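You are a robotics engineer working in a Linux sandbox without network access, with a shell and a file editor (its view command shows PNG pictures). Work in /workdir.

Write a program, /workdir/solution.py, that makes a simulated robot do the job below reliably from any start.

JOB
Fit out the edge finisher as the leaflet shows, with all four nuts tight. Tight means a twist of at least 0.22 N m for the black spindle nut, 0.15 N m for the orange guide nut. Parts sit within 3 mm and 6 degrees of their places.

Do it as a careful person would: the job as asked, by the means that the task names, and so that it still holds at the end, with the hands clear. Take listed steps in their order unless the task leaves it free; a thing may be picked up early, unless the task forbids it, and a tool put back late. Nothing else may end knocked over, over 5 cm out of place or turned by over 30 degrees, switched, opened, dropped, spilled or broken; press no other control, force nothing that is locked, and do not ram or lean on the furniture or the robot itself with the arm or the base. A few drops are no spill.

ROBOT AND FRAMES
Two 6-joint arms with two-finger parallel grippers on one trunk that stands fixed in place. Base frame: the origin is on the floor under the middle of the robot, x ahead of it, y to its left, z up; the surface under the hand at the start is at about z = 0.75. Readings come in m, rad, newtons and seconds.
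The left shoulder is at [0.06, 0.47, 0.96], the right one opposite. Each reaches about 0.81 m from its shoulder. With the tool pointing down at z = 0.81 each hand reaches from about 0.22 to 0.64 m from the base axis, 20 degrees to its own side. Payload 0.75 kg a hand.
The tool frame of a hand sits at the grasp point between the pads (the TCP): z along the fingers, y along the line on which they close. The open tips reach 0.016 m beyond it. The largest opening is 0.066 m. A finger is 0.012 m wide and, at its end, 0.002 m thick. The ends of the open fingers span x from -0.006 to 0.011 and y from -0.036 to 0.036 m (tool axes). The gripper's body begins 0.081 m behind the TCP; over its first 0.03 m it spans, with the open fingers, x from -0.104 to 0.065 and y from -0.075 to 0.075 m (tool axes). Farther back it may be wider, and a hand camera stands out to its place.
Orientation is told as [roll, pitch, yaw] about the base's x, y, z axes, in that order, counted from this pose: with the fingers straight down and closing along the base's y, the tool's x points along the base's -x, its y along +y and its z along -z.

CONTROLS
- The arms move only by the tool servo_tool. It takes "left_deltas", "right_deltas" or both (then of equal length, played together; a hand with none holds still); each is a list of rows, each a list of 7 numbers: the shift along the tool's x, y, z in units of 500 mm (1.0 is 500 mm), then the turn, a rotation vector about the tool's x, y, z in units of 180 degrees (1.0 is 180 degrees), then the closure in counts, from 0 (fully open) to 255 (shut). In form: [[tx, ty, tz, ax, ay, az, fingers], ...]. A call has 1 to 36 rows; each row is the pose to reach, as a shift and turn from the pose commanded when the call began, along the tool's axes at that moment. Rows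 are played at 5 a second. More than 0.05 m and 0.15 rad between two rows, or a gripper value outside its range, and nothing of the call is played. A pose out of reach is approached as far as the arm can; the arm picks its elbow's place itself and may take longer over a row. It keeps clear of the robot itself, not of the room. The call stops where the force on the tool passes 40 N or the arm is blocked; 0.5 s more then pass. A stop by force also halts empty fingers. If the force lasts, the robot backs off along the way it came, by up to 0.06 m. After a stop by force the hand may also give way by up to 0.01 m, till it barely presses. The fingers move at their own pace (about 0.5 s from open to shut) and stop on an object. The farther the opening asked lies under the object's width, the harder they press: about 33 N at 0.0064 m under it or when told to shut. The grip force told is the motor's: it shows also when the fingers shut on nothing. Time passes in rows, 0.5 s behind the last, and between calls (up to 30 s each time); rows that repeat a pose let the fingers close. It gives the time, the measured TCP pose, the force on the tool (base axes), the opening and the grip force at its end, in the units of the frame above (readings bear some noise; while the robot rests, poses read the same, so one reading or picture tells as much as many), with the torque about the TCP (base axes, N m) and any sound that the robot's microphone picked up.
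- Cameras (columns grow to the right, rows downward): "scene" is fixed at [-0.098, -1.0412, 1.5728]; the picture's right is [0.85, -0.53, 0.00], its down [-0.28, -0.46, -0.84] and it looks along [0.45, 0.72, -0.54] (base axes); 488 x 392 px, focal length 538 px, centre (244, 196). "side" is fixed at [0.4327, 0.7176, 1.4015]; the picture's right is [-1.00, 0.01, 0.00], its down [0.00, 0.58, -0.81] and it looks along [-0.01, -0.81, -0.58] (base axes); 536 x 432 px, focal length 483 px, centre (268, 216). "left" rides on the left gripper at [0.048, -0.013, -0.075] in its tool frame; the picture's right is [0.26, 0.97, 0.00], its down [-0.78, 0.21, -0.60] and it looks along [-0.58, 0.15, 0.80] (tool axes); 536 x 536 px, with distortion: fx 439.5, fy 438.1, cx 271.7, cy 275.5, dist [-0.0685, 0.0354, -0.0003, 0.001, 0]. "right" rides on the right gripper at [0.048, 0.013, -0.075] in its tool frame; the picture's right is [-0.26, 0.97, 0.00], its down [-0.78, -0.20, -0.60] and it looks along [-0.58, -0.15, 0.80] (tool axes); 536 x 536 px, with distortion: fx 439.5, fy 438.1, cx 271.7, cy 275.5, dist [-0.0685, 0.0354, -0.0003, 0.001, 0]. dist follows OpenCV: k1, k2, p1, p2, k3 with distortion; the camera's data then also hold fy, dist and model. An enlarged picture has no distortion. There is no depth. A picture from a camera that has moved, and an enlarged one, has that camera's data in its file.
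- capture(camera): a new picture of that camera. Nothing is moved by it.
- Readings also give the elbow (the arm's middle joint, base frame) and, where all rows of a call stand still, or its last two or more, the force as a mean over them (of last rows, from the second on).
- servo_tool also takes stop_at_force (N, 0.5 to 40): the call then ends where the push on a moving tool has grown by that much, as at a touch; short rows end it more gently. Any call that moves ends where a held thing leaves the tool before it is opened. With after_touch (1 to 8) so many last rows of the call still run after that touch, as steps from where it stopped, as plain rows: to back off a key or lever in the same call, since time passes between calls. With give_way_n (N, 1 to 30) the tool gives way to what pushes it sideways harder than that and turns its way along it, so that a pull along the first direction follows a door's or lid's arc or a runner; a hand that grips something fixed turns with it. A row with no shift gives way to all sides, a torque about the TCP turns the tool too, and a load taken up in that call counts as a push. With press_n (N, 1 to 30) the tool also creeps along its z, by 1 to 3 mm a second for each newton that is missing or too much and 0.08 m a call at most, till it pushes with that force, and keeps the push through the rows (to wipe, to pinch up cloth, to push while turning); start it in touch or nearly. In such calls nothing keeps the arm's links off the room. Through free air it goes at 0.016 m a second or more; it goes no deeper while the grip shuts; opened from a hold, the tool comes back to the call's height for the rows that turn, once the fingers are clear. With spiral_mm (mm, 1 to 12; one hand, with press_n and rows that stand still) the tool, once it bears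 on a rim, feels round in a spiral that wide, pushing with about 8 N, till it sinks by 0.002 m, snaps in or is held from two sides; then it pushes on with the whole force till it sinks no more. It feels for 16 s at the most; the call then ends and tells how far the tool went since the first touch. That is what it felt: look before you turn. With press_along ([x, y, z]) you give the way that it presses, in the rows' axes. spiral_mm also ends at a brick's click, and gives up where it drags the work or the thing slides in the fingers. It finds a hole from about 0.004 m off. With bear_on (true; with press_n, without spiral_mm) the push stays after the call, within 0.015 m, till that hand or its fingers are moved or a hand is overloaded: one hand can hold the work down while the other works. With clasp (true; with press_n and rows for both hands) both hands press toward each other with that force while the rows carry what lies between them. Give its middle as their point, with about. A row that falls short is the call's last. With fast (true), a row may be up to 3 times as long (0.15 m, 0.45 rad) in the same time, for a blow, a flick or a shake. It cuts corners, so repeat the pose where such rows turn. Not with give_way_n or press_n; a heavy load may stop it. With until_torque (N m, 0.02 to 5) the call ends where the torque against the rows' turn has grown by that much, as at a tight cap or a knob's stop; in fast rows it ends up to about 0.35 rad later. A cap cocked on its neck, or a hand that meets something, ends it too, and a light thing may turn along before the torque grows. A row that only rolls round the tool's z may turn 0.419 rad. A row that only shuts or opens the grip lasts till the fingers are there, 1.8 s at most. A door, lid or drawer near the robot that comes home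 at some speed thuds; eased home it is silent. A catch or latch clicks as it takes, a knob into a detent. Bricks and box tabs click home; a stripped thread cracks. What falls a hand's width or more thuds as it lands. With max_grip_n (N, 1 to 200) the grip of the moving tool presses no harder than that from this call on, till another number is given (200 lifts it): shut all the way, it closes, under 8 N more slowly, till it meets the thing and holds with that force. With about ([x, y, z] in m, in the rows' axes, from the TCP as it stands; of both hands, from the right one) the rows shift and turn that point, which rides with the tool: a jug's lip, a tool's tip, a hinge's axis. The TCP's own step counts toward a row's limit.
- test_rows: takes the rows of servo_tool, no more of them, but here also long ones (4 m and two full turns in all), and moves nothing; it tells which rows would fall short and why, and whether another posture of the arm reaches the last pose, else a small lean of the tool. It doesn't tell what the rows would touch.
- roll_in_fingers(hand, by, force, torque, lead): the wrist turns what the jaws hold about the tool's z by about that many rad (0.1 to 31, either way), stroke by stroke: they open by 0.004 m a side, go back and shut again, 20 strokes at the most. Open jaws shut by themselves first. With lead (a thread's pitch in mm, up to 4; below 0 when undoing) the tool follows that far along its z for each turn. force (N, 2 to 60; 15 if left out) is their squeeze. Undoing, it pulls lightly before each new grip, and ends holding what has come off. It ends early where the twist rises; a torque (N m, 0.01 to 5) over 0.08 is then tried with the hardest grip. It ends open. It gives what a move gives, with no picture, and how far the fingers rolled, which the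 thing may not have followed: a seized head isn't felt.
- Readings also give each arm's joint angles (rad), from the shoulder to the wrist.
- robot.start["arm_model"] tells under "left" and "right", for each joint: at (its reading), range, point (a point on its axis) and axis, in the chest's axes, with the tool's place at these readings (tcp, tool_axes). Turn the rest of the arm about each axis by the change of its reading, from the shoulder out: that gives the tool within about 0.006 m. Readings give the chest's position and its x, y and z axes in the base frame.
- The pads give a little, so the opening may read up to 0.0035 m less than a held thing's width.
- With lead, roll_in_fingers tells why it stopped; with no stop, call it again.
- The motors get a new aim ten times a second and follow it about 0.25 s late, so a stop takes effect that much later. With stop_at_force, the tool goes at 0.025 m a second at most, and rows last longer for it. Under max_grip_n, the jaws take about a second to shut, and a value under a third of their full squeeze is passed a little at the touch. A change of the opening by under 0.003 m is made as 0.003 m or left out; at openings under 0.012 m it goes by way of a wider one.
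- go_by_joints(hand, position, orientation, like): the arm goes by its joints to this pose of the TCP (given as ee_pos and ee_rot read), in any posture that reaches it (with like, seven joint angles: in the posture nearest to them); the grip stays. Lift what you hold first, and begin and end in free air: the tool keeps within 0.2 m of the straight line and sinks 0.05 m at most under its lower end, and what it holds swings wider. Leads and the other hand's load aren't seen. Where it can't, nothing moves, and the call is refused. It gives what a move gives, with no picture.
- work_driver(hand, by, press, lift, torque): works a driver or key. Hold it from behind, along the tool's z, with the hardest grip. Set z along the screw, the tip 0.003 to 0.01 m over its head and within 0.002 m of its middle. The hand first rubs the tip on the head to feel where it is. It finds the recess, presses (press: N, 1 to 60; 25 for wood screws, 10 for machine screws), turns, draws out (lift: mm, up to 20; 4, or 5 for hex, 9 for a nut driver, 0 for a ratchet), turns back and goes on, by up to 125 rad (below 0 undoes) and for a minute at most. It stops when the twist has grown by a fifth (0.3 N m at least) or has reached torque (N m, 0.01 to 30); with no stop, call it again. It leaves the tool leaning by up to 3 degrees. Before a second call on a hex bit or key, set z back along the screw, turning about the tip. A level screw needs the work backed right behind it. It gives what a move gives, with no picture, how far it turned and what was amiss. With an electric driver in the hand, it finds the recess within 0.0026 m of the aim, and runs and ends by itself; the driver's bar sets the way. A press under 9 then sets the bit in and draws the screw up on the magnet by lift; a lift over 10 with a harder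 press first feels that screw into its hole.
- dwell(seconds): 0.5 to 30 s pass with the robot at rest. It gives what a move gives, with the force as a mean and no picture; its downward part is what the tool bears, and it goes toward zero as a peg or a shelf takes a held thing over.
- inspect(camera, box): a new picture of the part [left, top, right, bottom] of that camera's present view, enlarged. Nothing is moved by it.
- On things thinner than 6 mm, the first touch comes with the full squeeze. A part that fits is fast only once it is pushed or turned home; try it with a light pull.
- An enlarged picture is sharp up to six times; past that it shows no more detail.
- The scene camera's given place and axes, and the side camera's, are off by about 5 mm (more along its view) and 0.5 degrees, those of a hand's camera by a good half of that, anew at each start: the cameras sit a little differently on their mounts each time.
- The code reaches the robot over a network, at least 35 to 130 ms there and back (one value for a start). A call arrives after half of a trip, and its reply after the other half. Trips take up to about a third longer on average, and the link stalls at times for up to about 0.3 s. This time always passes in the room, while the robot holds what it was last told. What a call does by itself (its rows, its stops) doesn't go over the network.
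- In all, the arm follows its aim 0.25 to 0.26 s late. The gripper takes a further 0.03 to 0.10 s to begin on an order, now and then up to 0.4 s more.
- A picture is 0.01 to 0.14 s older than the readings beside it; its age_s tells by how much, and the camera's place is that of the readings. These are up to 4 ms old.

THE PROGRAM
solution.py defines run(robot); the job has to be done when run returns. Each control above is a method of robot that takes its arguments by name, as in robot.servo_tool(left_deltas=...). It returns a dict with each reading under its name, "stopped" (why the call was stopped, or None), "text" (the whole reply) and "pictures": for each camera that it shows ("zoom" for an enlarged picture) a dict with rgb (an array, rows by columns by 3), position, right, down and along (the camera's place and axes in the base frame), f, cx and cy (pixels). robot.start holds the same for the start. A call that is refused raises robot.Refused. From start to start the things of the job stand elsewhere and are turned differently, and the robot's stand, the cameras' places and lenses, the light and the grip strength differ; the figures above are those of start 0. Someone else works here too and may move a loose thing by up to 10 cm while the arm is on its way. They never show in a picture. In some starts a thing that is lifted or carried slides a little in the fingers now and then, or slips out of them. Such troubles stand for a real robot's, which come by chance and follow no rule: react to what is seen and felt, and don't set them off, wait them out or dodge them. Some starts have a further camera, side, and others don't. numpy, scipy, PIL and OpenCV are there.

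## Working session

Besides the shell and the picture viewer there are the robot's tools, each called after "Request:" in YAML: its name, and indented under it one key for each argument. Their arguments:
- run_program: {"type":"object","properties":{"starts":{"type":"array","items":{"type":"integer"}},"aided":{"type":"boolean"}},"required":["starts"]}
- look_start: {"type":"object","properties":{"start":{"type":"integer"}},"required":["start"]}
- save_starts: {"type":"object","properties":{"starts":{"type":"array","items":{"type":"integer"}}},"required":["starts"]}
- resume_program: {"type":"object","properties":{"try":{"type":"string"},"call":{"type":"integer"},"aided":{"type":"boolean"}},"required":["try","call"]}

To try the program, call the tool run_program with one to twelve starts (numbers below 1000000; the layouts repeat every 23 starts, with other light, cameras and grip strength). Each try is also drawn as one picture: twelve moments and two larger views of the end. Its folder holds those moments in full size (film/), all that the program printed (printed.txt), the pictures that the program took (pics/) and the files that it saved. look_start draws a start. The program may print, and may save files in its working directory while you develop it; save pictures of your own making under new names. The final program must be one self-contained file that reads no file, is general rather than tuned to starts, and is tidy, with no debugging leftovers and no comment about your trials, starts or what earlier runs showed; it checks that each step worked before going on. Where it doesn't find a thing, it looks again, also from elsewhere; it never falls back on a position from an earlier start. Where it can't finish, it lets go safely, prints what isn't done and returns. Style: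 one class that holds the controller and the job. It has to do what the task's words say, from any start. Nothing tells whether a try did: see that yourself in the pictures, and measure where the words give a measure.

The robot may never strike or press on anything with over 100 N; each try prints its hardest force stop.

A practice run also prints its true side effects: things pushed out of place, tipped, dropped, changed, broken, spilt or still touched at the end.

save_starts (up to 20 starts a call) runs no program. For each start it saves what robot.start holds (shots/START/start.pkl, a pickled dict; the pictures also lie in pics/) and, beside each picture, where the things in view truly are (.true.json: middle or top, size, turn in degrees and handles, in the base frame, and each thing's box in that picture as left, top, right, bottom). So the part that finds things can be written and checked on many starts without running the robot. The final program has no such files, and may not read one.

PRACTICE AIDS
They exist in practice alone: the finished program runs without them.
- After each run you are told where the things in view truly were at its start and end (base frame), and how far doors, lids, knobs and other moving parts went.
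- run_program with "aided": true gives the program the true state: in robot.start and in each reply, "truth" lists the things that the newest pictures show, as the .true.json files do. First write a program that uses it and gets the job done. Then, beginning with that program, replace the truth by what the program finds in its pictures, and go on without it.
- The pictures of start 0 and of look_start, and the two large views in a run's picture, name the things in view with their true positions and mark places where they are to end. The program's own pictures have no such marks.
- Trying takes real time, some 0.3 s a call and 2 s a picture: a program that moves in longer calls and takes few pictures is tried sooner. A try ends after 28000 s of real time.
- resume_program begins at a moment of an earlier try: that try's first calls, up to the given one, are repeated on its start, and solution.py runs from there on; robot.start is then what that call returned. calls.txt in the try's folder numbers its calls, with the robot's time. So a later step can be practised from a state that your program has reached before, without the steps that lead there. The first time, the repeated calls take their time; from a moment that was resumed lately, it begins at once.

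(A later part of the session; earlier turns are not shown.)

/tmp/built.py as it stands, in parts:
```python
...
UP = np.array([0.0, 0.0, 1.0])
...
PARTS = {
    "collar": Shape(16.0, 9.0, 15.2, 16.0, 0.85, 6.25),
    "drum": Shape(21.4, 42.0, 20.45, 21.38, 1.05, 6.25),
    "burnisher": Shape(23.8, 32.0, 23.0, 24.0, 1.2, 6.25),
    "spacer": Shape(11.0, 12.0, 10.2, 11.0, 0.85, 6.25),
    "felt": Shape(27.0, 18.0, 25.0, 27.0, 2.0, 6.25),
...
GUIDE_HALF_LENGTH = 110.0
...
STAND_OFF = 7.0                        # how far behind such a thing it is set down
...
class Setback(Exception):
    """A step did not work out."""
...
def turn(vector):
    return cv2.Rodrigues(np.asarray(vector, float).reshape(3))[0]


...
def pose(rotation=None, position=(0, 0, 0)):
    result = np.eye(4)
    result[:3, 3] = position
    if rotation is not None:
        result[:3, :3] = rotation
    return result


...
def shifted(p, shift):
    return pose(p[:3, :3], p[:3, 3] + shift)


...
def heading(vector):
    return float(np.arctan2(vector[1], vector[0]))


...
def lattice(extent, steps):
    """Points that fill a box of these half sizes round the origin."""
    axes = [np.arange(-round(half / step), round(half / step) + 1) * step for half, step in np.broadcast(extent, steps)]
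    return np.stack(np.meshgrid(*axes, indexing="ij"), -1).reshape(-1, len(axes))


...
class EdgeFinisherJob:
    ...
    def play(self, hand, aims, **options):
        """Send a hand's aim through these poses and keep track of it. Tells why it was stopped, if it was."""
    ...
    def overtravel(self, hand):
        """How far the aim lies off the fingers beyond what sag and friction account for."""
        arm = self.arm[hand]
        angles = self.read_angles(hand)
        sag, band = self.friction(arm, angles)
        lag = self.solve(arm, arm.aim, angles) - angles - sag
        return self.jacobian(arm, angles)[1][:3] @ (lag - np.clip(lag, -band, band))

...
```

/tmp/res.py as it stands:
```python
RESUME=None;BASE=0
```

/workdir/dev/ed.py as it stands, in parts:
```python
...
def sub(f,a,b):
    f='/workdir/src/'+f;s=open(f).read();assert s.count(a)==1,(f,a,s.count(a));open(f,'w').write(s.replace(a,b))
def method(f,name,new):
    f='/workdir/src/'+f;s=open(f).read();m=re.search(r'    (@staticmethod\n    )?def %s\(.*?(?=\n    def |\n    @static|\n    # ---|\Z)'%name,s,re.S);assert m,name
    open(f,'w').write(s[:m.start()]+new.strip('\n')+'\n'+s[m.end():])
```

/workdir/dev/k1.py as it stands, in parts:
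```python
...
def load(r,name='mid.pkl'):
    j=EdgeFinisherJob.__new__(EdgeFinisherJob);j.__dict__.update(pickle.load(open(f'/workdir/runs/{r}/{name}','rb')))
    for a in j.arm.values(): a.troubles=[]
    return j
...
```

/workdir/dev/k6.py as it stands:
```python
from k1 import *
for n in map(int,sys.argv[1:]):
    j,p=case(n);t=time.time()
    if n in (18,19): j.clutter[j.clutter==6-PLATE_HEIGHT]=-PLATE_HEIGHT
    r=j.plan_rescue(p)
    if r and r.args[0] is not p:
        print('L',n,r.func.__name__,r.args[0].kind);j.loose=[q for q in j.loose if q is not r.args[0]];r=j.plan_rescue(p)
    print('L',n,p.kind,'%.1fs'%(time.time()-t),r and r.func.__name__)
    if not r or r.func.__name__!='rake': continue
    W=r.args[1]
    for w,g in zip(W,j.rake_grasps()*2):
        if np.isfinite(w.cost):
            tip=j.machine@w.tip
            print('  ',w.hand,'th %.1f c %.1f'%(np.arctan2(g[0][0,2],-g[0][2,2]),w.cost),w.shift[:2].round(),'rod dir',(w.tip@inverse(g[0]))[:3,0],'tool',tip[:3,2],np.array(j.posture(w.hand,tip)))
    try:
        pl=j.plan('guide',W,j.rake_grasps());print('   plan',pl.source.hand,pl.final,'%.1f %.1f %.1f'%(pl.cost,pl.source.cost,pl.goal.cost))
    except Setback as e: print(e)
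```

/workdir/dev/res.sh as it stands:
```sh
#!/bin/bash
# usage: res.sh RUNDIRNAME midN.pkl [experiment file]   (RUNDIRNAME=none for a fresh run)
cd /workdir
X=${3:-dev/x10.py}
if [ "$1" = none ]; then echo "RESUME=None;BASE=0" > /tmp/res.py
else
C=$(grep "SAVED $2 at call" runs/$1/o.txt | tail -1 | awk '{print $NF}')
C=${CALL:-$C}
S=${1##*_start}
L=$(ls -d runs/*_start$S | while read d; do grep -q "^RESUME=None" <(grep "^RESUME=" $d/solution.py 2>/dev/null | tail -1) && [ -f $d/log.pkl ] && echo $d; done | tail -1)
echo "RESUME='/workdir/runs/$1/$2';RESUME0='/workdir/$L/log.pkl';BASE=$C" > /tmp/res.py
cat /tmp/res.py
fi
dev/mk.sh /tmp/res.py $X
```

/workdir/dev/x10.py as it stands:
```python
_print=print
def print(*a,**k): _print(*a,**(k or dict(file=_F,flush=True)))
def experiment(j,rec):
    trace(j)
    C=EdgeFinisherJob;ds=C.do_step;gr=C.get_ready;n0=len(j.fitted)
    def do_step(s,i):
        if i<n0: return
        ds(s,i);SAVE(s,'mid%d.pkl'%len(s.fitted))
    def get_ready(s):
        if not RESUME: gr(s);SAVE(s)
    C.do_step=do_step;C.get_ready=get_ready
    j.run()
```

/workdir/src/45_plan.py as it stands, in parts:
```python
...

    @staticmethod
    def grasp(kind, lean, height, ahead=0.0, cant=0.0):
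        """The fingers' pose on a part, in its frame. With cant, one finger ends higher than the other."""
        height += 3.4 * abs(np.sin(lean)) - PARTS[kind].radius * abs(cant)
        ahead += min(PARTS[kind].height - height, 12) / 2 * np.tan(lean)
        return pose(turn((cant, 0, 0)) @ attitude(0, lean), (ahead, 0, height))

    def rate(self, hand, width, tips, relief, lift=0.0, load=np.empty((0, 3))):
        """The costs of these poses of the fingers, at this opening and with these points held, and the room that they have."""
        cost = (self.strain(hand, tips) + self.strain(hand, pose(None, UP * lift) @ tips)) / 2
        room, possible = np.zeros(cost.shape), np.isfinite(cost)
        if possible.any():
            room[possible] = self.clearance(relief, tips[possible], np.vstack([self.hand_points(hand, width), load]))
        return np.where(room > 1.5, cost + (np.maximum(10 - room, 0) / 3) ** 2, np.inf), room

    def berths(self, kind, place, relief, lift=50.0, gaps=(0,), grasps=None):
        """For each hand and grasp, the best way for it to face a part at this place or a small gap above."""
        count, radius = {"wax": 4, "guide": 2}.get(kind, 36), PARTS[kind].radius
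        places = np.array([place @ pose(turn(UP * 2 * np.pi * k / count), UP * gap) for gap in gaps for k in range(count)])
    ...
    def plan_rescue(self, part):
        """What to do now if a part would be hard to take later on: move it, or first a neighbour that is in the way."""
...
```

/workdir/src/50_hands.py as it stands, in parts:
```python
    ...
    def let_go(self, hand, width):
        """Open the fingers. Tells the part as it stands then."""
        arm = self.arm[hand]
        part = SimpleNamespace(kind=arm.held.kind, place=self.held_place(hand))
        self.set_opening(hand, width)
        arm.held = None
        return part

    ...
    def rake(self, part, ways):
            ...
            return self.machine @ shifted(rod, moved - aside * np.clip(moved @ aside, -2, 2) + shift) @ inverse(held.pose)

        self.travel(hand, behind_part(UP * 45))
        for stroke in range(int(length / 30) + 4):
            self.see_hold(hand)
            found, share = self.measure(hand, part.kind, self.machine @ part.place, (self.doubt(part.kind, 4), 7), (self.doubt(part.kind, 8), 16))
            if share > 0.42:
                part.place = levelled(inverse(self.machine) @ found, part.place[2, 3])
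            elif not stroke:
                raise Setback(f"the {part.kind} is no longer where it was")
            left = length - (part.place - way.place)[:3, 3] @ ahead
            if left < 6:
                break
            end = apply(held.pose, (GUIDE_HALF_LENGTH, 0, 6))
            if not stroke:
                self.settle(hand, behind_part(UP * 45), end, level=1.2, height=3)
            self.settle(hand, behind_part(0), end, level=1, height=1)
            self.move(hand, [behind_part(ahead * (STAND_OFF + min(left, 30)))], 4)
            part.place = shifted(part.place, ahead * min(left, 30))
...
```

```bash
cd /workdir/dev; cat ed.py; cat > e_tmp.py <<'E'
from ed import *
method('45_plan.py','rods','''    @staticmethod
    def rods(kind):
        """Poses of the guide in which its end, or for a low part a side near that, is about to push along x; their costs."""
        radius, height = PARTS[kind][:2]
        end = lattice((12, 12, 6), 1.0) + (GUIDE_HALF_LENGTH - 12, 0, 6)
        rods, efforts = [], []
        for face in [np.eye(3)] + [turn((0, np.pi / 2, 0)) @ turn((k * np.pi / 2, 0, 0)) for k in range(4) if height < 20]:
            for slope, spin in lattice((0.2, 1.2), (0.1, 0.15)) + (0.5, 0):
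                rotation = turn((0, slope, 0)) @ turn((spin, 0, 0)) @ face
                points = end @ rotation.T
                lift = np.clip(height - 12, 1.5, 3.5) - points[:, 2].min()
                points = points[points[:, 2] + lift < height]
                touch = points[points[:, 0] > points[:, 0].max() - 0.7].mean(0)
                for aside in (-3.5, 0, 3.5):
                    rods.append(pose(rotation, (-radius - STAND_OFF - touch[0], aside - touch[1], lift)))
                    efforts.append(abs(aside) / 3 + 2 * (face[0, 0] < 0.5) + spin ** 2)
        return np.array(rods), np.array(efforts)
''')
sub('50_hands.py','''            elif not stroke:
                raise Setback(f"the {part.kind} is no longer where it was")
''','')
sub('50_hands.py','''        """Open the fingers. Tells the part as it stands then."""
        arm = self.arm[hand]
''','''        """Ease off any push and open the fingers. Tells the part as it stands then."""
        arm, push = self.arm[hand], -self.overtravel(hand)[2]
        if push > 2:
            self.play(hand, [shifted(arm.aim, UP * push)] * 2)
''')
E
python3 e_tmp.py; git -C /workdir status 2>/dev/null | head -1; cat > k7.py <<'E'
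from k1 import *
j=load('050_start19');p=[q for q in j.loose if q.kind=='drum'][0]
t=time.time();r=j.plan_rescue(p);print(time.time()-t,r.func.__name__,r.args[0].kind)
w=r.args[1]
if r.func.__name__=='pinch': print(w.cost,w.width,w.grasp,heading(w.place[:,0]))
E
python3 k7.py; python3 k6.py 8 13 15 16 18 21
```

```text
import re
def sub(f,a,b):
    f='/workdir/src/'+f;s=open(f).read();assert s.count(a)==1,(f,a,s.count(a));open(f,'w').write(s.replace(a,b))
def method(f,name,new):
    f='/workdir/src/'+f;s=open(f).read();m=re.search(r'    (@staticmethod\n    )?def %s\(.*?(?=\n    def |\n    @static|\n    # ---|\Z)'%name,s,re.S);assert m,name
    open(f,'w').write(s[:m.start()]+new.strip('\n')+'\n'+s[m.end():])
1.9570205211639404 pinch drum
13.932267752190935 51.42027964019775 [[-0.84  0.    0.54 12.85]
 [-0.16  0.96 -0.25  0.  ]
 [-0.52 -0.3  -0.8  29.41]
 [ 0.    0.    0.    1.  ]] -0.17453292355225325
L 8 orange nut 11.8s rake
   left th 0.4 c 4.3 [-21. -77.] rod dir [-0.24 -0.89 -0.39] tool [ 0.58 -0.26 -0.77] [539.09   0.56   0.11   0.5   -1.56]
   left th 0.6 c 4.0 [  -0. -100.] rod dir [-0.   -0.88 -0.48] tool [ 0.56 -0.21 -0.8 ] [506.11   0.72   0.26   0.51  -1.22]
   right th 0.4 c 5.7 [-26. -97.] rod dir [-0.19  0.44 -0.88] tool [ 0.8   0.04 -0.59] [567.28   0.53  -0.84   0.78   1.5 ]
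   right th 0.6 c 5.5 [-26. -97.] rod dir [-0.04  0.41 -0.91] tool [ 0.78  0.06 -0.63] [554.59   0.61  -0.8    0.77   1.5 ]
   plan left True 5.6 1.3 4.3
L 13 collar 7.6s rake
   left th 0.4 c 4.8 [  -0. -140.] rod dir [-0.   -0.88 -0.48] tool [ 0.63 -0.02 -0.78] [489.13   0.76   0.65   0.55  -0.88]
   left th 0.6 c 5.0 [  -0. -120.] rod dir [-0.   -0.88 -0.48] tool [ 0.46 -0.17 -0.87] [504.98   0.75   0.1    0.63  -1.36]
   right th 0.4 c 8.6 [  -0. -120.] rod dir [-0.15  0.29 -0.94] tool [ 0.85  0.15 -0.5 ] [583.57   0.42  -0.92   0.75   1.65]
   right th 0.6 c 8.3 [  -0. -120.] rod dir [ 0.    0.3  -0.96] tool [ 0.83  0.16 -0.54] [567.59   0.53  -0.92   0.73   1.6 ]
   plan left True 7.3 2.5 4.8
L 15 spacer 14.8s rake
   left th 0.4 c 4.2 [  -0. -120.] rod dir [-0.   -0.88 -0.48] tool [ 0.63 -0.02 -0.78] [475.94   0.8    0.75   0.62  -0.66]
   left th 0.6 c 4.2 [  -0. -120.] rod dir [-0.   -0.88 -0.48] tool [ 0.47 -0.17 -0.87] [485.6    0.81   0.23   0.61  -1.12]
   right th 0.4 c 6.7 [  -0. -140.] rod dir [-0.43  0.27 -0.86] tool [ 0.66  0.22 -0.72] [577.89   0.51  -0.39   0.78   2.14]
   right th 0.6 c 6.4 [  -0. -140.] rod dir [-0.3   0.28 -0.91] tool [ 0.62  0.23 -0.75] [564.49   0.61  -0.35   0.78   2.14]
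   plan left True 7.4 3.2 4.2
L 16 pinch collar
L 16 collar 17.0s rake
   left th 0.4 c 6.6 [  -0. -180.] rod dir [-0.   -0.83 -0.56] tool [ 0.72  0.01 -0.69] [463.06   0.83   0.99   0.48  -0.68]
   left th 0.6 c 6.7 [  -0. -160.] rod dir [-0.   -0.83 -0.56] tool [ 0.56 -0.12 -0.82] [485.94   0.82   0.29   0.53  -1.32]
   right th 0.4 c 12.1 [  -0. -140.] rod dir [-0.15  0.39 -0.91] tool [ 0.85  0.21 -0.48] [584.56   0.4   -0.92   0.68   1.56]
   right th 0.6 c 11.5 [  -0. -140.] rod dir [ 0.    0.39 -0.92] tool [ 0.82  0.22 -0.52] [567.82   0.51  -0.93   0.65   1.51]
   plan left True 8.3 1.6 6.6
L 18 pinch burnisher
L 18 collar 21.9s rake
   right th 0.4 c 13.4 [ 26. -97.] rod dir [-0.44  0.52 -0.73] tool [ 0.62  0.61 -0.49] [498.92   0.7    1.41   0.52  -2.27]
   right th 0.6 c 6.7 [  -0. -120.] rod dir [ 0.    0.3  -0.96] tool [-0.01  0.96 -0.3 ] [552.62   0.49   1.31   1.41  -1.25]
   plan right True 10.2 3.5 6.7
L 21 spacer 8.4s rake
   left th 0.4 c 8.7 [  -0. -140.] rod dir [-0.   -0.76 -0.64] tool [ 0.72  0.07 -0.69] [471.51   0.84   0.97   0.61  -0.76]
   left th 0.6 c 8.6 [  -0. -140.] rod dir [-0.   -0.76 -0.64] tool [ 0.56 -0.04 -0.83] [491.67   0.84   0.42   0.65  -1.24]
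   right th 0.4 c 13.4 [  -0. -140.] rod dir [-0.15  0.39 -0.91] tool [ 0.85  0.21 -0.48] [588.37   0.37  -0.9    0.7    1.58]
   right th 0.6 c 13.2 [  -0. -140.] rod dir [ 0.    0.39 -0.92] tool [ 0.82  0.22 -0.52] [572.16   0.49  -0.91   0.67   1.53]
   plan left True 9.6 0.8 8.7
```

```bash
cd /workdir; dev/res.sh none x; cat dev/mk.sh; grep -n "PICS\|VERB" solution.py | head; df -h /workdir | tail -1; du -sh runs
```

```text
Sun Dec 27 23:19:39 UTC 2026
#!/bin/bash
cd /workdir; cat src/[0-8]*.py dev/hook.py "$@" > solution.py; python3 -m py_compile solution.py; date
1972:        if PICS and r[1]<.6: pickle.dump((view.picture,view.hand,view.camera,s.opening(h),s.machine,kind,inverse(view.camera)@guess,a,f.pose),open('m_%04d.pkl'%(BASE+len(s.robot.log)-1),'wb'))
1973:        if PICS: overlay(s,view,f.pose,lambda e:s.part_edges(kind,e),'o_%04d.jpg'%(BASE+len(s.robot.log)-1),1)
1981:        if n>13 or VERB or np.linalg.norm(o2-o)>8: P(N(s),'   settle',r.round(1),'in',n,'overtravel',o.round(1),o2.round(1))
2019:PICS=True;VERB=False;ERR=[];OVT=[]
/dev/vda        252G   11G   71G  14% /
8.9G	runs
```

Request:
run_program:
  starts: [42,23,24,25,26,27,28,29,30,32,33,34]
  aided: true

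```text
start 42: the program ran to its end; ended at 2620 s after 1675 calls; force stops 0; side effects: none; picture: runs/051_start42/film.png
truly, at the start (base frame, m): steel collar middle [0.349, 0.214, 0.754], turned 179.0 degrees; sanding drum middle [0.654, 0.105, 0.771], turned -15.0 degrees; steel collar middle [0.637, 0.329, 0.754], turned -173.0 degrees; steel collar middle [0.421, -0.06, 0.754], turned 90.0 degrees; grooved burnisher middle [0.352, -0.154, 0.766], turned 133.0 degrees; brass spacer middle [0.35, 0.049, 0.756], turned 111.0 degrees; felt buff middle [0.561, -0.201, 0.759], turned 85.0 degrees; steel collar middle [0.444, -0.158, 0.754], turned -144.0 degrees; strap guide middle [0.429, 0.163, 0.756], turned -91.0 degrees; beeswax stick middle [0.654, -0.279, 0.777], turned -5.0 degrees; little gum jar middle [0.553, 0.248, 0.77], turned -150.0 degrees; black spindle nut middle [0.481, 0.325, 0.758], turned -175.0 degrees; orange guide nut middle [0.485, 0.162, 0.758], turned 110.0 degrees; black spindle nut middle [0.373, -0.264, 0.758], turned -175.0 degrees; orange guide nut middle [0.66, -0.163, 0.758], turned -162.0 degrees
truly, at the end (base frame, m): steel collar middle [0.556, 0.06, 0.857], turned -121.0 degrees; sanding drum middle [0.557, 0.06, 0.832], turned -24.0 degrees; steel collar middle [0.557, 0.06, 0.806], turned 156.0 degrees; steel collar middle [0.557, -0.04, 0.806], turned 119.0 degrees; grooved burnisher middle [0.557, -0.04, 0.827], turned 74.0 degrees; brass spacer middle [0.556, -0.04, 0.849], turned 71.0 degrees; felt buff middle [0.557, -0.04, 0.864], turned 124.0 degrees; steel collar middle [0.556, -0.04, 0.877], turned 174.0 degrees; strap guide middle [0.485, 0.01, 0.808], turned -90.0 degrees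; beeswax stick middle [0.605, -0.097, 0.829], turned 0.0 degrees; little gum jar middle [0.602, 0.114, 0.822], turned -150.0 degrees; black spindle nut middle [0.557, 0.06, 0.87], turned 67.0 degrees; orange guide nut middle [0.485, 0.105, 0.822], turned 116.0 degrees; black spindle nut middle [0.557, -0.04, 0.89], turned 38.0 degrees; orange guide nut middle [0.485, -0.085, 0.822], turned 150.0 degrees; scrap tray middle [0.495, -0.433, 0.763], turned -90.0 degrees

start 23: the program ran to its end; ended at 2306 s after 1442 calls; force stops 0; side effects: none; picture: runs/051_start23/film.png
truly, at the start (base frame, m): steel collar middle [0.509, 0.185, 0.754], turned -93.0 degrees; sanding drum middle [0.276, 0.052, 0.771], turned 106.0 degrees; steel collar middle [0.579, -0.049, 0.756], turned 103.0 degrees; steel collar middle [0.371, -0.328, 0.754], turned -95.0 degrees; grooved burnisher middle [0.589, -0.168, 0.766], turned -120.0 degrees; brass spacer middle [0.285, -0.271, 0.756], turned 144.0 degrees; felt buff middle [0.445, -0.327, 0.759], turned -75.0 degrees; steel collar middle [0.526, -0.358, 0.754], turned -43.0 degrees; strap guide middle [0.269, -0.113, 0.756], turned -102.0 degrees; beeswax stick middle [0.569, -0.259, 0.777], turned -6.0 degrees; little gum jar middle [0.566, 0.211, 0.77], turned 136.0 degrees; black spindle nut middle [0.492, 0.259, 0.758], turned 11.0 degrees; orange guide nut middle [0.283, 0.206, 0.758], turned -2.0 degrees; black spindle nut middle [0.341, -0.211, 0.758], turned -92.0 degrees; orange guide nut middle [0.583, -0.39, 0.758], turned -62.0 degrees; care tray middle [0.396, 0.4, 0.764], turned -90.0 degrees
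truly, at the end (base frame, m): steel collar middle [0.457, -0.04, 0.857], turned -83.0 degrees; sanding drum middle [0.457, -0.041, 0.832], turned 77.0 degrees; steel collar middle [0.457, -0.14, 0.877], turned 121.0 degrees; steel collar middle [0.457, -0.14, 0.806], turned -34.0 degrees; grooved burnisher middle [0.457, -0.14, 0.827], turned -80.0 degrees; brass spacer middle [0.457, -0.14, 0.849], turned 145.0 degrees; felt buff middle [0.457, -0.14, 0.864], turned -22.0 degrees; steel collar middle [0.457, -0.04, 0.806], turned -3.0 degrees; strap guide middle [0.385, -0.089, 0.808], turned -90.0 degrees; beeswax stick middle [0.506, -0.195, 0.829], turned 0.0 degrees; little gum jar middle [0.502, 0.014, 0.822], turned 117.0 degrees; black spindle nut middle [0.457, -0.14, 0.89], turned -147.0 degrees; orange guide nut middle [0.385, 0.005, 0.822], turned -48.0 degrees; black spindle nut middle [0.457, -0.04, 0.87], turned -128.0 degrees; orange guide nut middle [0.385, -0.185, 0.822], turned -32.0 degrees; care tray middle [0.396, 0.4, 0.764], turned -90.0 degrees

start 24: the program ran to its end; ended at 2488 s after 1461 calls; force stops 0; side effects: none; picture: runs/051_start24/film.png
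truly, at the start (base frame, m): steel collar middle [0.339, -0.002, 0.754], turned -149.0 degrees; sanding drum middle [0.455, 0.131, 0.771], turned -166.0 degrees; steel collar middle [0.569, 0.1, 0.754], turned -122.0 degrees; steel collar middle [0.242, -0.1, 0.754], turned 177.0 degrees; grooved burnisher middle [0.522, -0.35, 0.766], turned -177.0 degrees; brass spacer middle [0.537, -0.293, 0.756], turned 63.0 degrees; felt buff middle [0.564, -0.196, 0.759], turned 145.0 degrees; steel collar middle [0.313, -0.364, 0.754], turned 7.0 degrees; strap guide middle [0.323, -0.19, 0.756], turned 96.0 degrees; beeswax stick middle [0.587, -0.124, 0.777], turned -175.0 degrees; little gum jar middle [0.564, 0.033, 0.77], turned -61.0 degrees; black spindle nut middle [0.231, 0.026, 0.758], turned -8.0 degrees; orange guide nut middle [0.401, 0.245, 0.758], turned -111.0 degrees; black spindle nut middle [0.237, -0.221, 0.758], turned 135.0 degrees; orange guide nut middle [0.425, -0.298, 0.758], turned 9.0 degrees
truly, at the end (base frame, m): steel collar middle [0.457, -0.041, 0.857], turned -100.0 degrees; sanding drum middle [0.457, -0.04, 0.832], turned -147.0 degrees; steel collar middle [0.456, -0.14, 0.877], turned -171.0 degrees; steel collar middle [0.457, -0.041, 0.806], turned -24.0 degrees; grooved burnisher middle [0.457, -0.141, 0.827], turned -150.0 degrees; brass spacer middle [0.457, -0.14, 0.849], turned 92.0 degrees; felt buff middle [0.457, -0.14, 0.864], turned -66.0 degrees; steel collar middle [0.456, -0.14, 0.806], turned 73.0 degrees; strap guide middle [0.385, -0.09, 0.808], turned 90.0 degrees; beeswax stick middle [0.505, -0.195, 0.829], turned 180.0 degrees; little gum jar middle [0.502, 0.013, 0.822], turned -90.0 degrees; black spindle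 nut middle [0.457, -0.14, 0.889], turned -101.0 degrees; orange guide nut middle [0.385, 0.005, 0.822], turned -160.0 degrees; black spindle nut middle [0.457, -0.04, 0.87], turned -85.0 degrees; orange guide nut middle [0.385, -0.185, 0.822], turned -14.0 degrees; scrap tray middle [0.395, -0.533, 0.763], turned -90.0 degrees

start 25: the program ran to its end; ended at 2562 s after 1548 calls; force stops 0; side effects: none; picture: runs/051_start25/film.png
truly, at the start (base frame, m): steel collar middle [0.445, 0.175, 0.754], turned -101.0 degrees; sanding drum middle [0.281, -0.046, 0.771], turned 179.0 degrees; steel collar middle [0.634, 0.206, 0.754], turned 88.0 degrees; steel collar middle [0.29, -0.277, 0.754], turned -57.0 degrees; grooved burnisher middle [0.361, -0.289, 0.766], turned -93.0 degrees; brass spacer middle [0.431, -0.242, 0.756], turned 135.0 degrees; felt buff middle [0.582, -0.222, 0.759], turned -11.0 degrees; steel collar middle [0.344, -0.365, 0.754], turned -161.0 degrees; strap guide middle [0.361, -0.036, 0.756], turned -100.0 degrees; beeswax stick middle [0.661, -0.324, 0.777], turned -84.0 degrees; little gum jar middle [0.359, 0.195, 0.77], turned 101.0 degrees; black spindle nut middle [0.585, 0.176, 0.758], turned -90.0 degrees; orange guide nut middle [0.27, 0.295, 0.758], turned 48.0 degrees; black spindle nut middle [0.607, -0.301, 0.758], turned -96.0 degrees; orange guide nut middle [0.64, -0.093, 0.758], turned 117.0 degrees; scrap tray middle [0.445, -0.483, 0.763], turned -90.0 degrees
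truly, at the end (base frame, m): steel collar middle [0.506, 0.01, 0.857], turned -151.0 degrees; sanding drum middle [0.507, 0.01, 0.832], turned -151.0 degrees; steel collar middle [0.507, 0.01, 0.806], turned 27.0 degrees; steel collar middle [0.507, -0.09, 0.877], turned -127.0 degrees; grooved burnisher middle [0.507, -0.09, 0.827], turned -83.0 degrees; brass spacer middle [0.507, -0.091, 0.849], turned 145.0 degrees; felt buff middle [0.507, -0.09, 0.864], turned -20.0 degrees; steel collar middle [0.507, -0.091, 0.806], turned 159.0 degrees; strap guide middle [0.434, -0.041, 0.808], turned -90.0 degrees; beeswax stick middle [0.555, -0.146, 0.829], turned -90.0 degrees; little gum jar middle [0.552, 0.063, 0.822], turned 61.0 degrees; black spindle nut middle [0.507, 0.01, 0.87], turned 179.0 degrees; orange guide nut middle [0.435, 0.055, 0.822], turned -3.0 degrees; black spindle nut middle [0.507, -0.09, 0.89], turned -151.0 degrees; orange guide nut middle [0.435, -0.135, 0.822], turned 106.0 degrees; scrap tray middle [0.445, -0.483, 0.763], turned -90.0 degrees

start 26: the program ran to its end; ended at 2293 s after 1417 calls; force stops 0; side effects: none; picture: runs/051_start26/film.png
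truly, at the start (base frame, m): steel collar middle [0.575, 0.232, 0.754], turned -45.0 degrees; sanding drum middle [0.337, 0.204, 0.771], turned -26.0 degrees; steel collar middle [0.406, 0.33, 0.754], turned -75.0 degrees; steel collar middle [0.32, 0.035, 0.754], turned -178.0 degrees; grooved burnisher middle [0.358, -0.048, 0.766], turned -60.0 degrees; brass spacer middle [0.234, -0.097, 0.756], turned 132.0 degrees; felt buff middle [0.444, -0.092, 0.759], turned 82.0 degrees; steel collar middle [0.518, -0.091, 0.754], turned 13.0 degrees; strap guide middle [0.227, 0.179, 0.756], turned 82.0 degrees; beeswax stick middle [0.563, 0.119, 0.777], turned -108.0 degrees; little gum jar middle [0.313, 0.357, 0.77], turned -151.0 degrees; black spindle nut middle [0.565, 0.402, 0.758], turned -9.0 degrees; orange guide nut middle [0.232, 0.343, 0.758], turned 13.0 degrees; black spindle nut middle [0.294, -0.169, 0.758], turned 35.0 degrees; orange guide nut middle [0.601, -0.167, 0.758], turned -163.0 degrees; scrap tray middle [0.395, -0.333, 0.763], turned -90.0 degrees
truly, at the end (base frame, m): steel collar middle [0.456, 0.16, 0.857], turned -126.0 degrees; sanding drum middle [0.457, 0.16, 0.832], turned -66.0 degrees; steel collar middle [0.457, 0.161, 0.806], turned -95.0 degrees; steel collar middle [0.457, 0.06, 0.806], turned 162.0 degrees; grooved burnisher middle [0.457, 0.06, 0.827], turned 0.0 degrees; brass spacer middle [0.457, 0.06, 0.849], turned 172.0 degrees; felt buff middle [0.457, 0.06, 0.864], turned 101.0 degrees; steel collar middle [0.457, 0.06, 0.877], turned 52.0 degrees; strap guide middle [0.386, 0.11, 0.808], turned 90.0 degrees; beeswax stick middle [0.506, 0.003, 0.829], turned 1.0 degrees; little gum jar middle [0.504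, 0.213, 0.822], turned -162.0 degrees; black spindle nut middle [0.457, 0.16, 0.87], turned -134.0 degrees; orange guide nut middle [0.385, 0.205, 0.822], turned -58.0 degrees; black spindle nut middle [0.457, 0.06, 0.89], turned -26.0 degrees; orange guide nut middle [0.385, 0.015, 0.822], turned -173.0 degrees; green casket middle [0.428, -0.52, 0.792], turned -90.0 degrees

start 27: the program ran to its end; ended at 2471 s after 1512 calls; force stops 0; side effects: none; picture: runs/051_start27/film.png
truly, at the start (base frame, m): steel collar middle [0.292, 0.232, 0.754], turned 123.0 degrees; sanding drum middle [0.537, 0.274, 0.771], turned -158.0 degrees; steel collar middle [0.222, 0.315, 0.754], turned -121.0 degrees; steel collar middle [0.339, -0.15, 0.754], turned -97.0 degrees; grooved burnisher middle [0.336, 0.019, 0.766], turned 171.0 degrees; brass spacer middle [0.415, -0.317, 0.756], turned -12.0 degrees; felt buff middle [0.698, -0.209, 0.759], turned -83.0 degrees; steel collar middle [0.494, -0.183, 0.754], turned -91.0 degrees; strap guide middle [0.256, -0.13, 0.756], turned 92.0 degrees; beeswax stick middle [0.617, -0.217, 0.777], turned -55.0 degrees; little gum jar middle [0.344, 0.161, 0.77], turned 165.0 degrees; black spindle nut middle [0.327, 0.358, 0.758], turned 0.0 degrees; orange guide nut middle [0.355, 0.227, 0.758], turned -11.0 degrees; black spindle nut middle [0.336, -0.271, 0.758], turned 46.0 degrees; orange guide nut middle [0.309, -0.072, 0.758], turned 13.0 degrees; scrap tray middle [0.395, -0.433, 0.763], turned -90.0 degrees
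truly, at the end (base frame, m): steel collar middle [0.457, 0.06, 0.806], turned 133.0 degrees; sanding drum middle [0.457, 0.06, 0.832], turned 171.0 degrees; steel collar middle [0.456, 0.06, 0.857], turned -60.0 degrees; steel collar middle [0.457, -0.041, 0.877], turned -78.0 degrees; grooved burnisher middle [0.457, -0.04, 0.827], turned -141.0 degrees; brass spacer middle [0.458, -0.04, 0.849], turned -12.0 degrees; felt buff middle [0.457, -0.04, 0.864], turned -65.0 degrees; steel collar middle [0.457, -0.041, 0.806], turned -71.0 degrees; strap guide middle [0.385, 0.009, 0.808], turned 90.0 degrees; beeswax stick middle [0.506, -0.096, 0.829], turned -90.0 degrees; little gum jar middle [0.503, 0.114, 0.822], turned -175.0 degrees; black spindle nut middle [0.457, 0.06, 0.87], turned -72.0 degrees; orange guide nut middle [0.385, 0.105, 0.822], turned -52.0 degrees; black spindle nut middle [0.457, -0.04, 0.89], turned -95.0 degrees; orange guide nut middle [0.385, -0.085, 0.822], turned -48.0 degrees; scrap tray middle [0.395, -0.433, 0.763], turned -90.0 degrees

start 28: the program ran to its end; ended at 2454 s after 1519 calls; force stops 0; side effects: none; picture: runs/051_start28/film.png
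truly, at the start (base frame, m): steel collar middle [0.545, 0.235, 0.754], turned 54.0 degrees; sanding drum middle [0.658, 0.333, 0.771], turned 125.0 degrees; steel collar middle [0.335, 0.401, 0.754], turned -41.0 degrees; steel collar middle [0.391, -0.242, 0.754], turned -94.0 degrees; grooved burnisher middle [0.372, -0.15, 0.766], turned -63.0 degrees; brass spacer middle [0.292, -0.221, 0.756], turned -33.0 degrees; felt buff middle [0.58, -0.224, 0.759], turned 133.0 degrees; steel collar middle [0.453, -0.09, 0.754], turned -160.0 degrees; strap guide middle [0.372, 0.069, 0.756], turned 77.0 degrees; beeswax stick middle [0.478, -0.168, 0.777], turned 23.0 degrees; little gum jar middle [0.375, 0.312, 0.77], turned 62.0 degrees; black spindle nut middle [0.412, 0.223, 0.758], turned -6.0 degrees; orange guide nut middle [0.52, 0.327, 0.758], turned -122.0 degrees; black spindle nut middle [0.579, -0.093, 0.758], turned -110.0 degrees; orange guide nut middle [0.333, -0.079, 0.758], turned 24.0 degrees; scrap tray middle [0.445, -0.383, 0.763], turned -90.0 degrees
truly, at the end (base frame, m): steel collar middle [0.507, 0.11, 0.806], turned 73.0 degrees; sanding drum middle [0.507, 0.11, 0.832], turned 95.0 degrees; steel collar middle [0.506, 0.11, 0.857], turned -24.0 degrees; steel collar middle [0.507, 0.01, 0.877], turned -145.0 degrees; grooved burnisher middle [0.507, 0.01, 0.827], turned -13.0 degrees; felt buff middle [0.507, 0.01, 0.864], turned 129.0 degrees; steel collar middle [0.507, 0.01, 0.806], turned -170.0 degrees; strap guide middle [0.435, 0.06, 0.808], turned 90.0 degrees; beeswax stick middle [0.555, -0.046, 0.829], turned -91.0 degrees; little gum jar middle [0.553, 0.164, 0.822], turned 62.0 degrees; black spindle nut middle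 [0.507, 0.11, 0.87], turned -78.0 degrees; orange guide nut middle [0.435, 0.155, 0.822], turned -177.0 degrees; black spindle nut middle [0.507, 0.01, 0.89], turned 118.0 degrees; orange guide nut middle [0.435, -0.035, 0.822], turned -9.0 degrees; scrap tray middle [0.445, -0.383, 0.763], turned -90.0 degrees; care tray middle [0.446, 0.55, 0.764], turned -90.0 degrees

start 29: the program ran to its end; ended at 2100 s after 1264 calls; force stops 0; side effects: none; picture: runs/051_start29/film.png
truly, at the start (base frame, m): steel collar middle [0.456, 0.259, 0.754], turned 172.0 degrees; sanding drum middle [0.371, 0.201, 0.771], turned -178.0 degrees; steel collar middle [0.471, 0.069, 0.754], turned 17.0 degrees; steel collar middle [0.319, -0.128, 0.754], turned 140.0 degrees; grooved burnisher middle [0.298, -0.203, 0.766], turned -176.0 degrees; brass spacer middle [0.577, -0.346, 0.756], turned 174.0 degrees; felt buff middle [0.42, -0.294, 0.759], turned 57.0 degrees; steel collar middle [0.317, -0.377, 0.754], turned 88.0 degrees; strap guide middle [0.301, 0.039, 0.756], turned 99.0 degrees; beeswax stick middle [0.508, -0.265, 0.777], turned -134.0 degrees; little gum jar middle [0.376, 0.093, 0.77], turned 76.0 degrees; black spindle nut middle [0.549, 0.072, 0.758], turned -11.0 degrees; orange guide nut middle [0.274, 0.204, 0.758], turned 151.0 degrees; black spindle nut middle [0.248, -0.347, 0.758], turned 74.0 degrees; orange guide nut middle [0.341, -0.292, 0.758], turned -140.0 degrees; scrap tray middle [0.395, -0.533, 0.763], turned -90.0 degrees
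truly, at the end (base frame, m): steel collar middle [0.457, -0.14, 0.877], turned 73.0 degrees; sanding drum middle [0.457, -0.04, 0.832], turned -138.0 degrees; steel collar middle [0.458, -0.04, 0.857], turned 77.0 degrees; steel collar middle [0.457, -0.04, 0.806], turned 170.0 degrees; grooved burnisher middle [0.457, -0.14, 0.827], turned 173.0 degrees; felt buff middle [0.457, -0.14, 0.864], turned 67.0 degrees; steel collar middle [0.457, -0.14, 0.806], turned 149.0 degrees; strap guide middle [0.384, -0.091, 0.808], turned 90.0 degrees; beeswax stick middle [0.505, -0.196, 0.829], turned 180.0 degrees; little gum jar middle [0.503, 0.014, 0.822], turned 76.0 degrees; black spindle nut middle [0.457, -0.14, 0.89], turned -169.0 degrees; orange guide nut middle [0.385, 0.005, 0.822], turned 142.0 degrees; black spindle nut middle [0.457, -0.04, 0.87], turned -168.0 degrees; orange guide nut middle [0.385, -0.185, 0.822], turned -160.0 degrees; scrap tray middle [0.395, -0.533, 0.763], turned -90.0 degrees; care tray middle [0.396, 0.4, 0.764], turned -90.0 degrees

start 30: the program ran to its end; ended at 2610 s after 1563 calls; force stops 0; side effects: none; picture: runs/051_start30/film.png
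truly, at the start (base frame, m): steel collar middle [0.279, 0.129, 0.754], turned -57.0 degrees; sanding drum middle [0.433, 0.325, 0.771], turned 91.0 degrees; steel collar middle [0.251, 0.297, 0.754], turned -71.0 degrees; steel collar middle [0.245, -0.04, 0.754], turned 104.0 degrees; grooved burnisher middle [0.581, -0.095, 0.766], turned -16.0 degrees; brass spacer middle [0.248, -0.133, 0.756], turned -9.0 degrees; felt buff middle [0.441, -0.155, 0.759], turned -147.0 degrees; steel collar middle [0.363, -0.231, 0.754], turned -84.0 degrees; strap guide middle [0.329, -0.044, 0.756], turned -93.0 degrees; beeswax stick middle [0.53, -0.167, 0.777], turned 6.0 degrees; little gum jar middle [0.548, 0.057, 0.77], turned 164.0 degrees; black spindle nut middle [0.307, 0.401, 0.758], turned -28.0 degrees; orange guide nut middle [0.324, 0.342, 0.758], turned -139.0 degrees; black spindle nut middle [0.575, -0.027, 0.758], turned -86.0 degrees; orange guide nut middle [0.507, -0.233, 0.758], turned -148.0 degrees
truly, at the end (base frame, m): steel collar middle [0.458, 0.11, 0.806], turned -38.0 degrees; sanding drum middle [0.457, 0.11, 0.832], turned 71.0 degrees; steel collar middle [0.457, 0.111, 0.857], turned -112.0 degrees; steel collar middle [0.456, 0.01, 0.806], turned 143.0 degrees; grooved burnisher middle [0.457, 0.01, 0.827], turned 63.0 degrees; brass spacer middle [0.457, 0.01, 0.849], turned 27.0 degrees; felt buff middle [0.457, 0.011, 0.864], turned -159.0 degrees; steel collar middle [0.456, 0.01, 0.877], turned -125.0 degrees; strap guide middle [0.385, 0.06, 0.808], turned -90.0 degrees; beeswax stick middle [0.505, -0.046, 0.829], turned 89.0 degrees; little gum jar middle [0.502, 0.163, 0.822], turned 134.0 degrees; black spindle nut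 middle [0.457, 0.11, 0.87], turned -129.0 degrees; orange guide nut middle [0.385, 0.155, 0.822], turned 170.0 degrees; black spindle nut middle [0.457, 0.01, 0.89], turned -129.0 degrees; orange guide nut middle [0.385, -0.035, 0.822], turned -160.0 degrees; green casket middle [0.428, -0.57, 0.792], turned -90.0 degrees

start 32: the program ran to its end; ended at 2577 s after 1623 calls; force stops 0; side effects: none; picture: runs/051_start32/film.png
truly, at the start (base frame, m): steel collar middle [0.293, 0.194, 0.754], turned -12.0 degrees; sanding drum middle [0.497, 0.19, 0.771], turned -60.0 degrees; steel collar middle [0.444, 0.108, 0.754], turned -104.0 degrees; steel collar middle [0.59, -0.252, 0.754], turned -128.0 degrees; grooved burnisher middle [0.504, -0.343, 0.766], turned 162.0 degrees; brass spacer middle [0.653, -0.09, 0.756], turned 160.0 degrees; felt buff middle [0.35, -0.298, 0.759], turned 159.0 degrees; steel collar middle [0.302, -0.055, 0.754], turned -139.0 degrees; strap guide middle [0.38, 0.015, 0.756], turned 90.0 degrees; beeswax stick middle [0.277, -0.22, 0.777], turned 13.0 degrees; little gum jar middle [0.611, 0.194, 0.77], turned -133.0 degrees; black spindle nut middle [0.478, 0.283, 0.758], turned 22.0 degrees; orange guide nut middle [0.38, 0.165, 0.758], turned -47.0 degrees; black spindle nut middle [0.388, -0.185, 0.758], turned 17.0 degrees; orange guide nut middle [0.711, -0.296, 0.758], turned 25.0 degrees
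truly, at the end (base frame, m): steel collar middle [0.506, -0.091, 0.877], turned -56.0 degrees; sanding drum middle [0.507, 0.01, 0.832], turned -50.0 degrees; steel collar middle [0.507, 0.01, 0.857], turned -75.0 degrees; steel collar middle [0.507, -0.09, 0.806], turned -99.0 degrees; grooved burnisher middle [0.507, -0.09, 0.827], turned -178.0 degrees; brass spacer middle [0.507, -0.09, 0.849], turned 169.0 degrees; felt buff middle [0.507, -0.09, 0.864], turned 166.0 degrees; steel collar middle [0.507, 0.01, 0.806], turned -119.0 degrees; strap guide middle [0.435, -0.041, 0.808], turned 90.0 degrees; beeswax stick middle [0.554, -0.147, 0.829], turned 0.0 degrees; little gum jar middle [0.553, 0.062, 0.822], turned -143.0 degrees; black spindle nut middle [0.507, 0.01, 0.87], turned -112.0 degrees; orange guide nut middle [0.435, 0.055, 0.822], turned -62.0 degrees; black spindle nut middle [0.507, -0.09, 0.89], turned -59.0 degrees; orange guide nut middle [0.435, -0.135, 0.822], turned 53.0 degrees; scrap tray middle [0.445, -0.483, 0.763], turned -90.0 degrees

start 33: the program ran to its end; ended at 850 s after 544 calls; force stops 0; side effects: none; picture: runs/051_start33/film.png
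truly, at the start (base frame, m): steel collar middle [0.342, 0.283, 0.754], turned -97.0 degrees; sanding drum middle [0.374, -0.151, 0.771], turned 61.0 degrees; steel collar middle [0.581, 0.23, 0.754], turned -47.0 degrees; steel collar middle [0.611, -0.152, 0.754], turned -178.0 degrees; grooved burnisher middle [0.38, -0.312, 0.766], turned 134.0 degrees; brass spacer middle [0.392, -0.006, 0.756], turned -10.0 degrees; felt buff middle [0.568, -0.247, 0.759], turned -171.0 degrees; steel collar middle [0.383, -0.082, 0.754], turned -159.0 degrees; strap guide middle [0.33, 0.137, 0.756], turned 109.0 degrees; beeswax stick middle [0.283, -0.272, 0.777], turned 132.0 degrees; little gum jar middle [0.605, -0.043, 0.77], turned -113.0 degrees; black spindle nut middle [0.652, 0.266, 0.758], turned -77.0 degrees; orange guide nut middle [0.47, 0.157, 0.758], turned 160.0 degrees; black spindle nut middle [0.583, -0.327, 0.758], turned -28.0 degrees; orange guide nut middle [0.424, -0.213, 0.758], turned -172.0 degrees; scrap tray middle [0.445, -0.483, 0.763], turned -90.0 degrees
truly, at the end (base frame, m): steel collar middle [0.342, 0.283, 0.754], turned -97.0 degrees; sanding drum middle [0.374, -0.151, 0.771], turned 61.0 degrees; steel collar middle [0.581, 0.23, 0.754], turned -47.0 degrees; steel collar middle [0.633, -0.224, 0.754], turned -178.0 degrees; grooved burnisher middle [0.38, -0.312, 0.766], turned 134.0 degrees; brass spacer middle [0.392, -0.006, 0.756], turned -10.0 degrees; felt buff middle [0.568, -0.247, 0.759], turned -171.0 degrees; steel collar middle [0.383, -0.082, 0.754], turned -159.0 degrees; strap guide middle [0.33, 0.137, 0.756], turned 109.0 degrees; beeswax stick middle [0.283, -0.272, 0.777], turned 132.0 degrees; little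 gum jar middle [0.552, 0.063, 0.822], turned -12.0 degrees; black spindle nut middle [0.652, 0.266, 0.758], turned -77.0 degrees; orange guide nut middle [0.47, 0.157, 0.758], turned 160.0 degrees; black spindle nut middle [0.583, -0.327, 0.758], turned -28.0 degrees; orange guide nut middle [0.424, -0.213, 0.758], turned -172.0 degrees; scrap tray middle [0.445, -0.483, 0.763], turned -90.0 degrees

start 34: the program ran to its end; ended at 2497 s after 1450 calls; force stops 0; side effects: none; picture: runs/051_start34/film.png
truly, at the start (base frame, m): steel collar middle [0.58, 0.302, 0.754], turned -127.0 degrees; sanding drum middle [0.37, 0.336, 0.771], turned -1.0 degrees; steel collar middle [0.563, 0.225, 0.754], turned -77.0 degrees; steel collar middle [0.384, -0.054, 0.754], turned -147.0 degrees; grooved burnisher middle [0.28, 0.004, 0.766], turned 97.0 degrees; brass spacer middle [0.493, -0.123, 0.756], turned -148.0 degrees; felt buff middle [0.357, -0.149, 0.759], turned -160.0 degrees; steel collar middle [0.249, -0.19, 0.754], turned 125.0 degrees; strap guide middle [0.244, 0.211, 0.756], turned 86.0 degrees; beeswax stick middle [0.456, -0.063, 0.777], turned -137.0 degrees; little gum jar middle [0.575, 0.385, 0.77], turned 12.0 degrees; black spindle nut middle [0.309, 0.078, 0.758], turned 62.0 degrees; orange guide nut middle [0.585, 0.165, 0.758], turned 30.0 degrees; black spindle nut middle [0.576, -0.051, 0.758], turned -108.0 degrees; orange guide nut middle [0.567, 0.065, 0.758], turned -71.0 degrees; scrap tray middle [0.395, -0.333, 0.763], turned -90.0 degrees
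truly, at the end (base frame, m): steel collar middle [0.457, 0.16, 0.806], turned -127.0 degrees; sanding drum middle [0.457, 0.16, 0.832], turned -22.0 degrees; steel collar middle [0.457, 0.06, 0.806], turned 24.0 degrees; steel collar middle [0.457, 0.16, 0.857], turned -158.0 degrees; grooved burnisher middle [0.457, 0.06, 0.827], turned 127.0 degrees; brass spacer middle [0.457, 0.06, 0.849], turned -108.0 degrees; felt buff middle [0.457, 0.06, 0.864], turned -141.0 degrees; steel collar middle [0.456, 0.06, 0.877], turned -155.0 degrees; strap guide middle [0.384, 0.109, 0.808], turned 90.0 degrees; beeswax stick middle [0.505, 0.004, 0.829], turned -91.0 degrees; little gum jar middle [0.503, 0.213, 0.822], turned -29.0 degrees; black spindle nut middle [0.457, 0.16, 0.87], turned 3.0 degrees; orange guide nut middle [0.385, 0.205, 0.822], turned -31.0 degrees; black spindle nut middle [0.457, 0.06, 0.89], turned 155.0 degrees; orange guide nut middle [0.385, 0.015, 0.822], turned -133.0 degrees; green casket middle [0.428, -0.52, 0.792], turned -90.0 degrees
```

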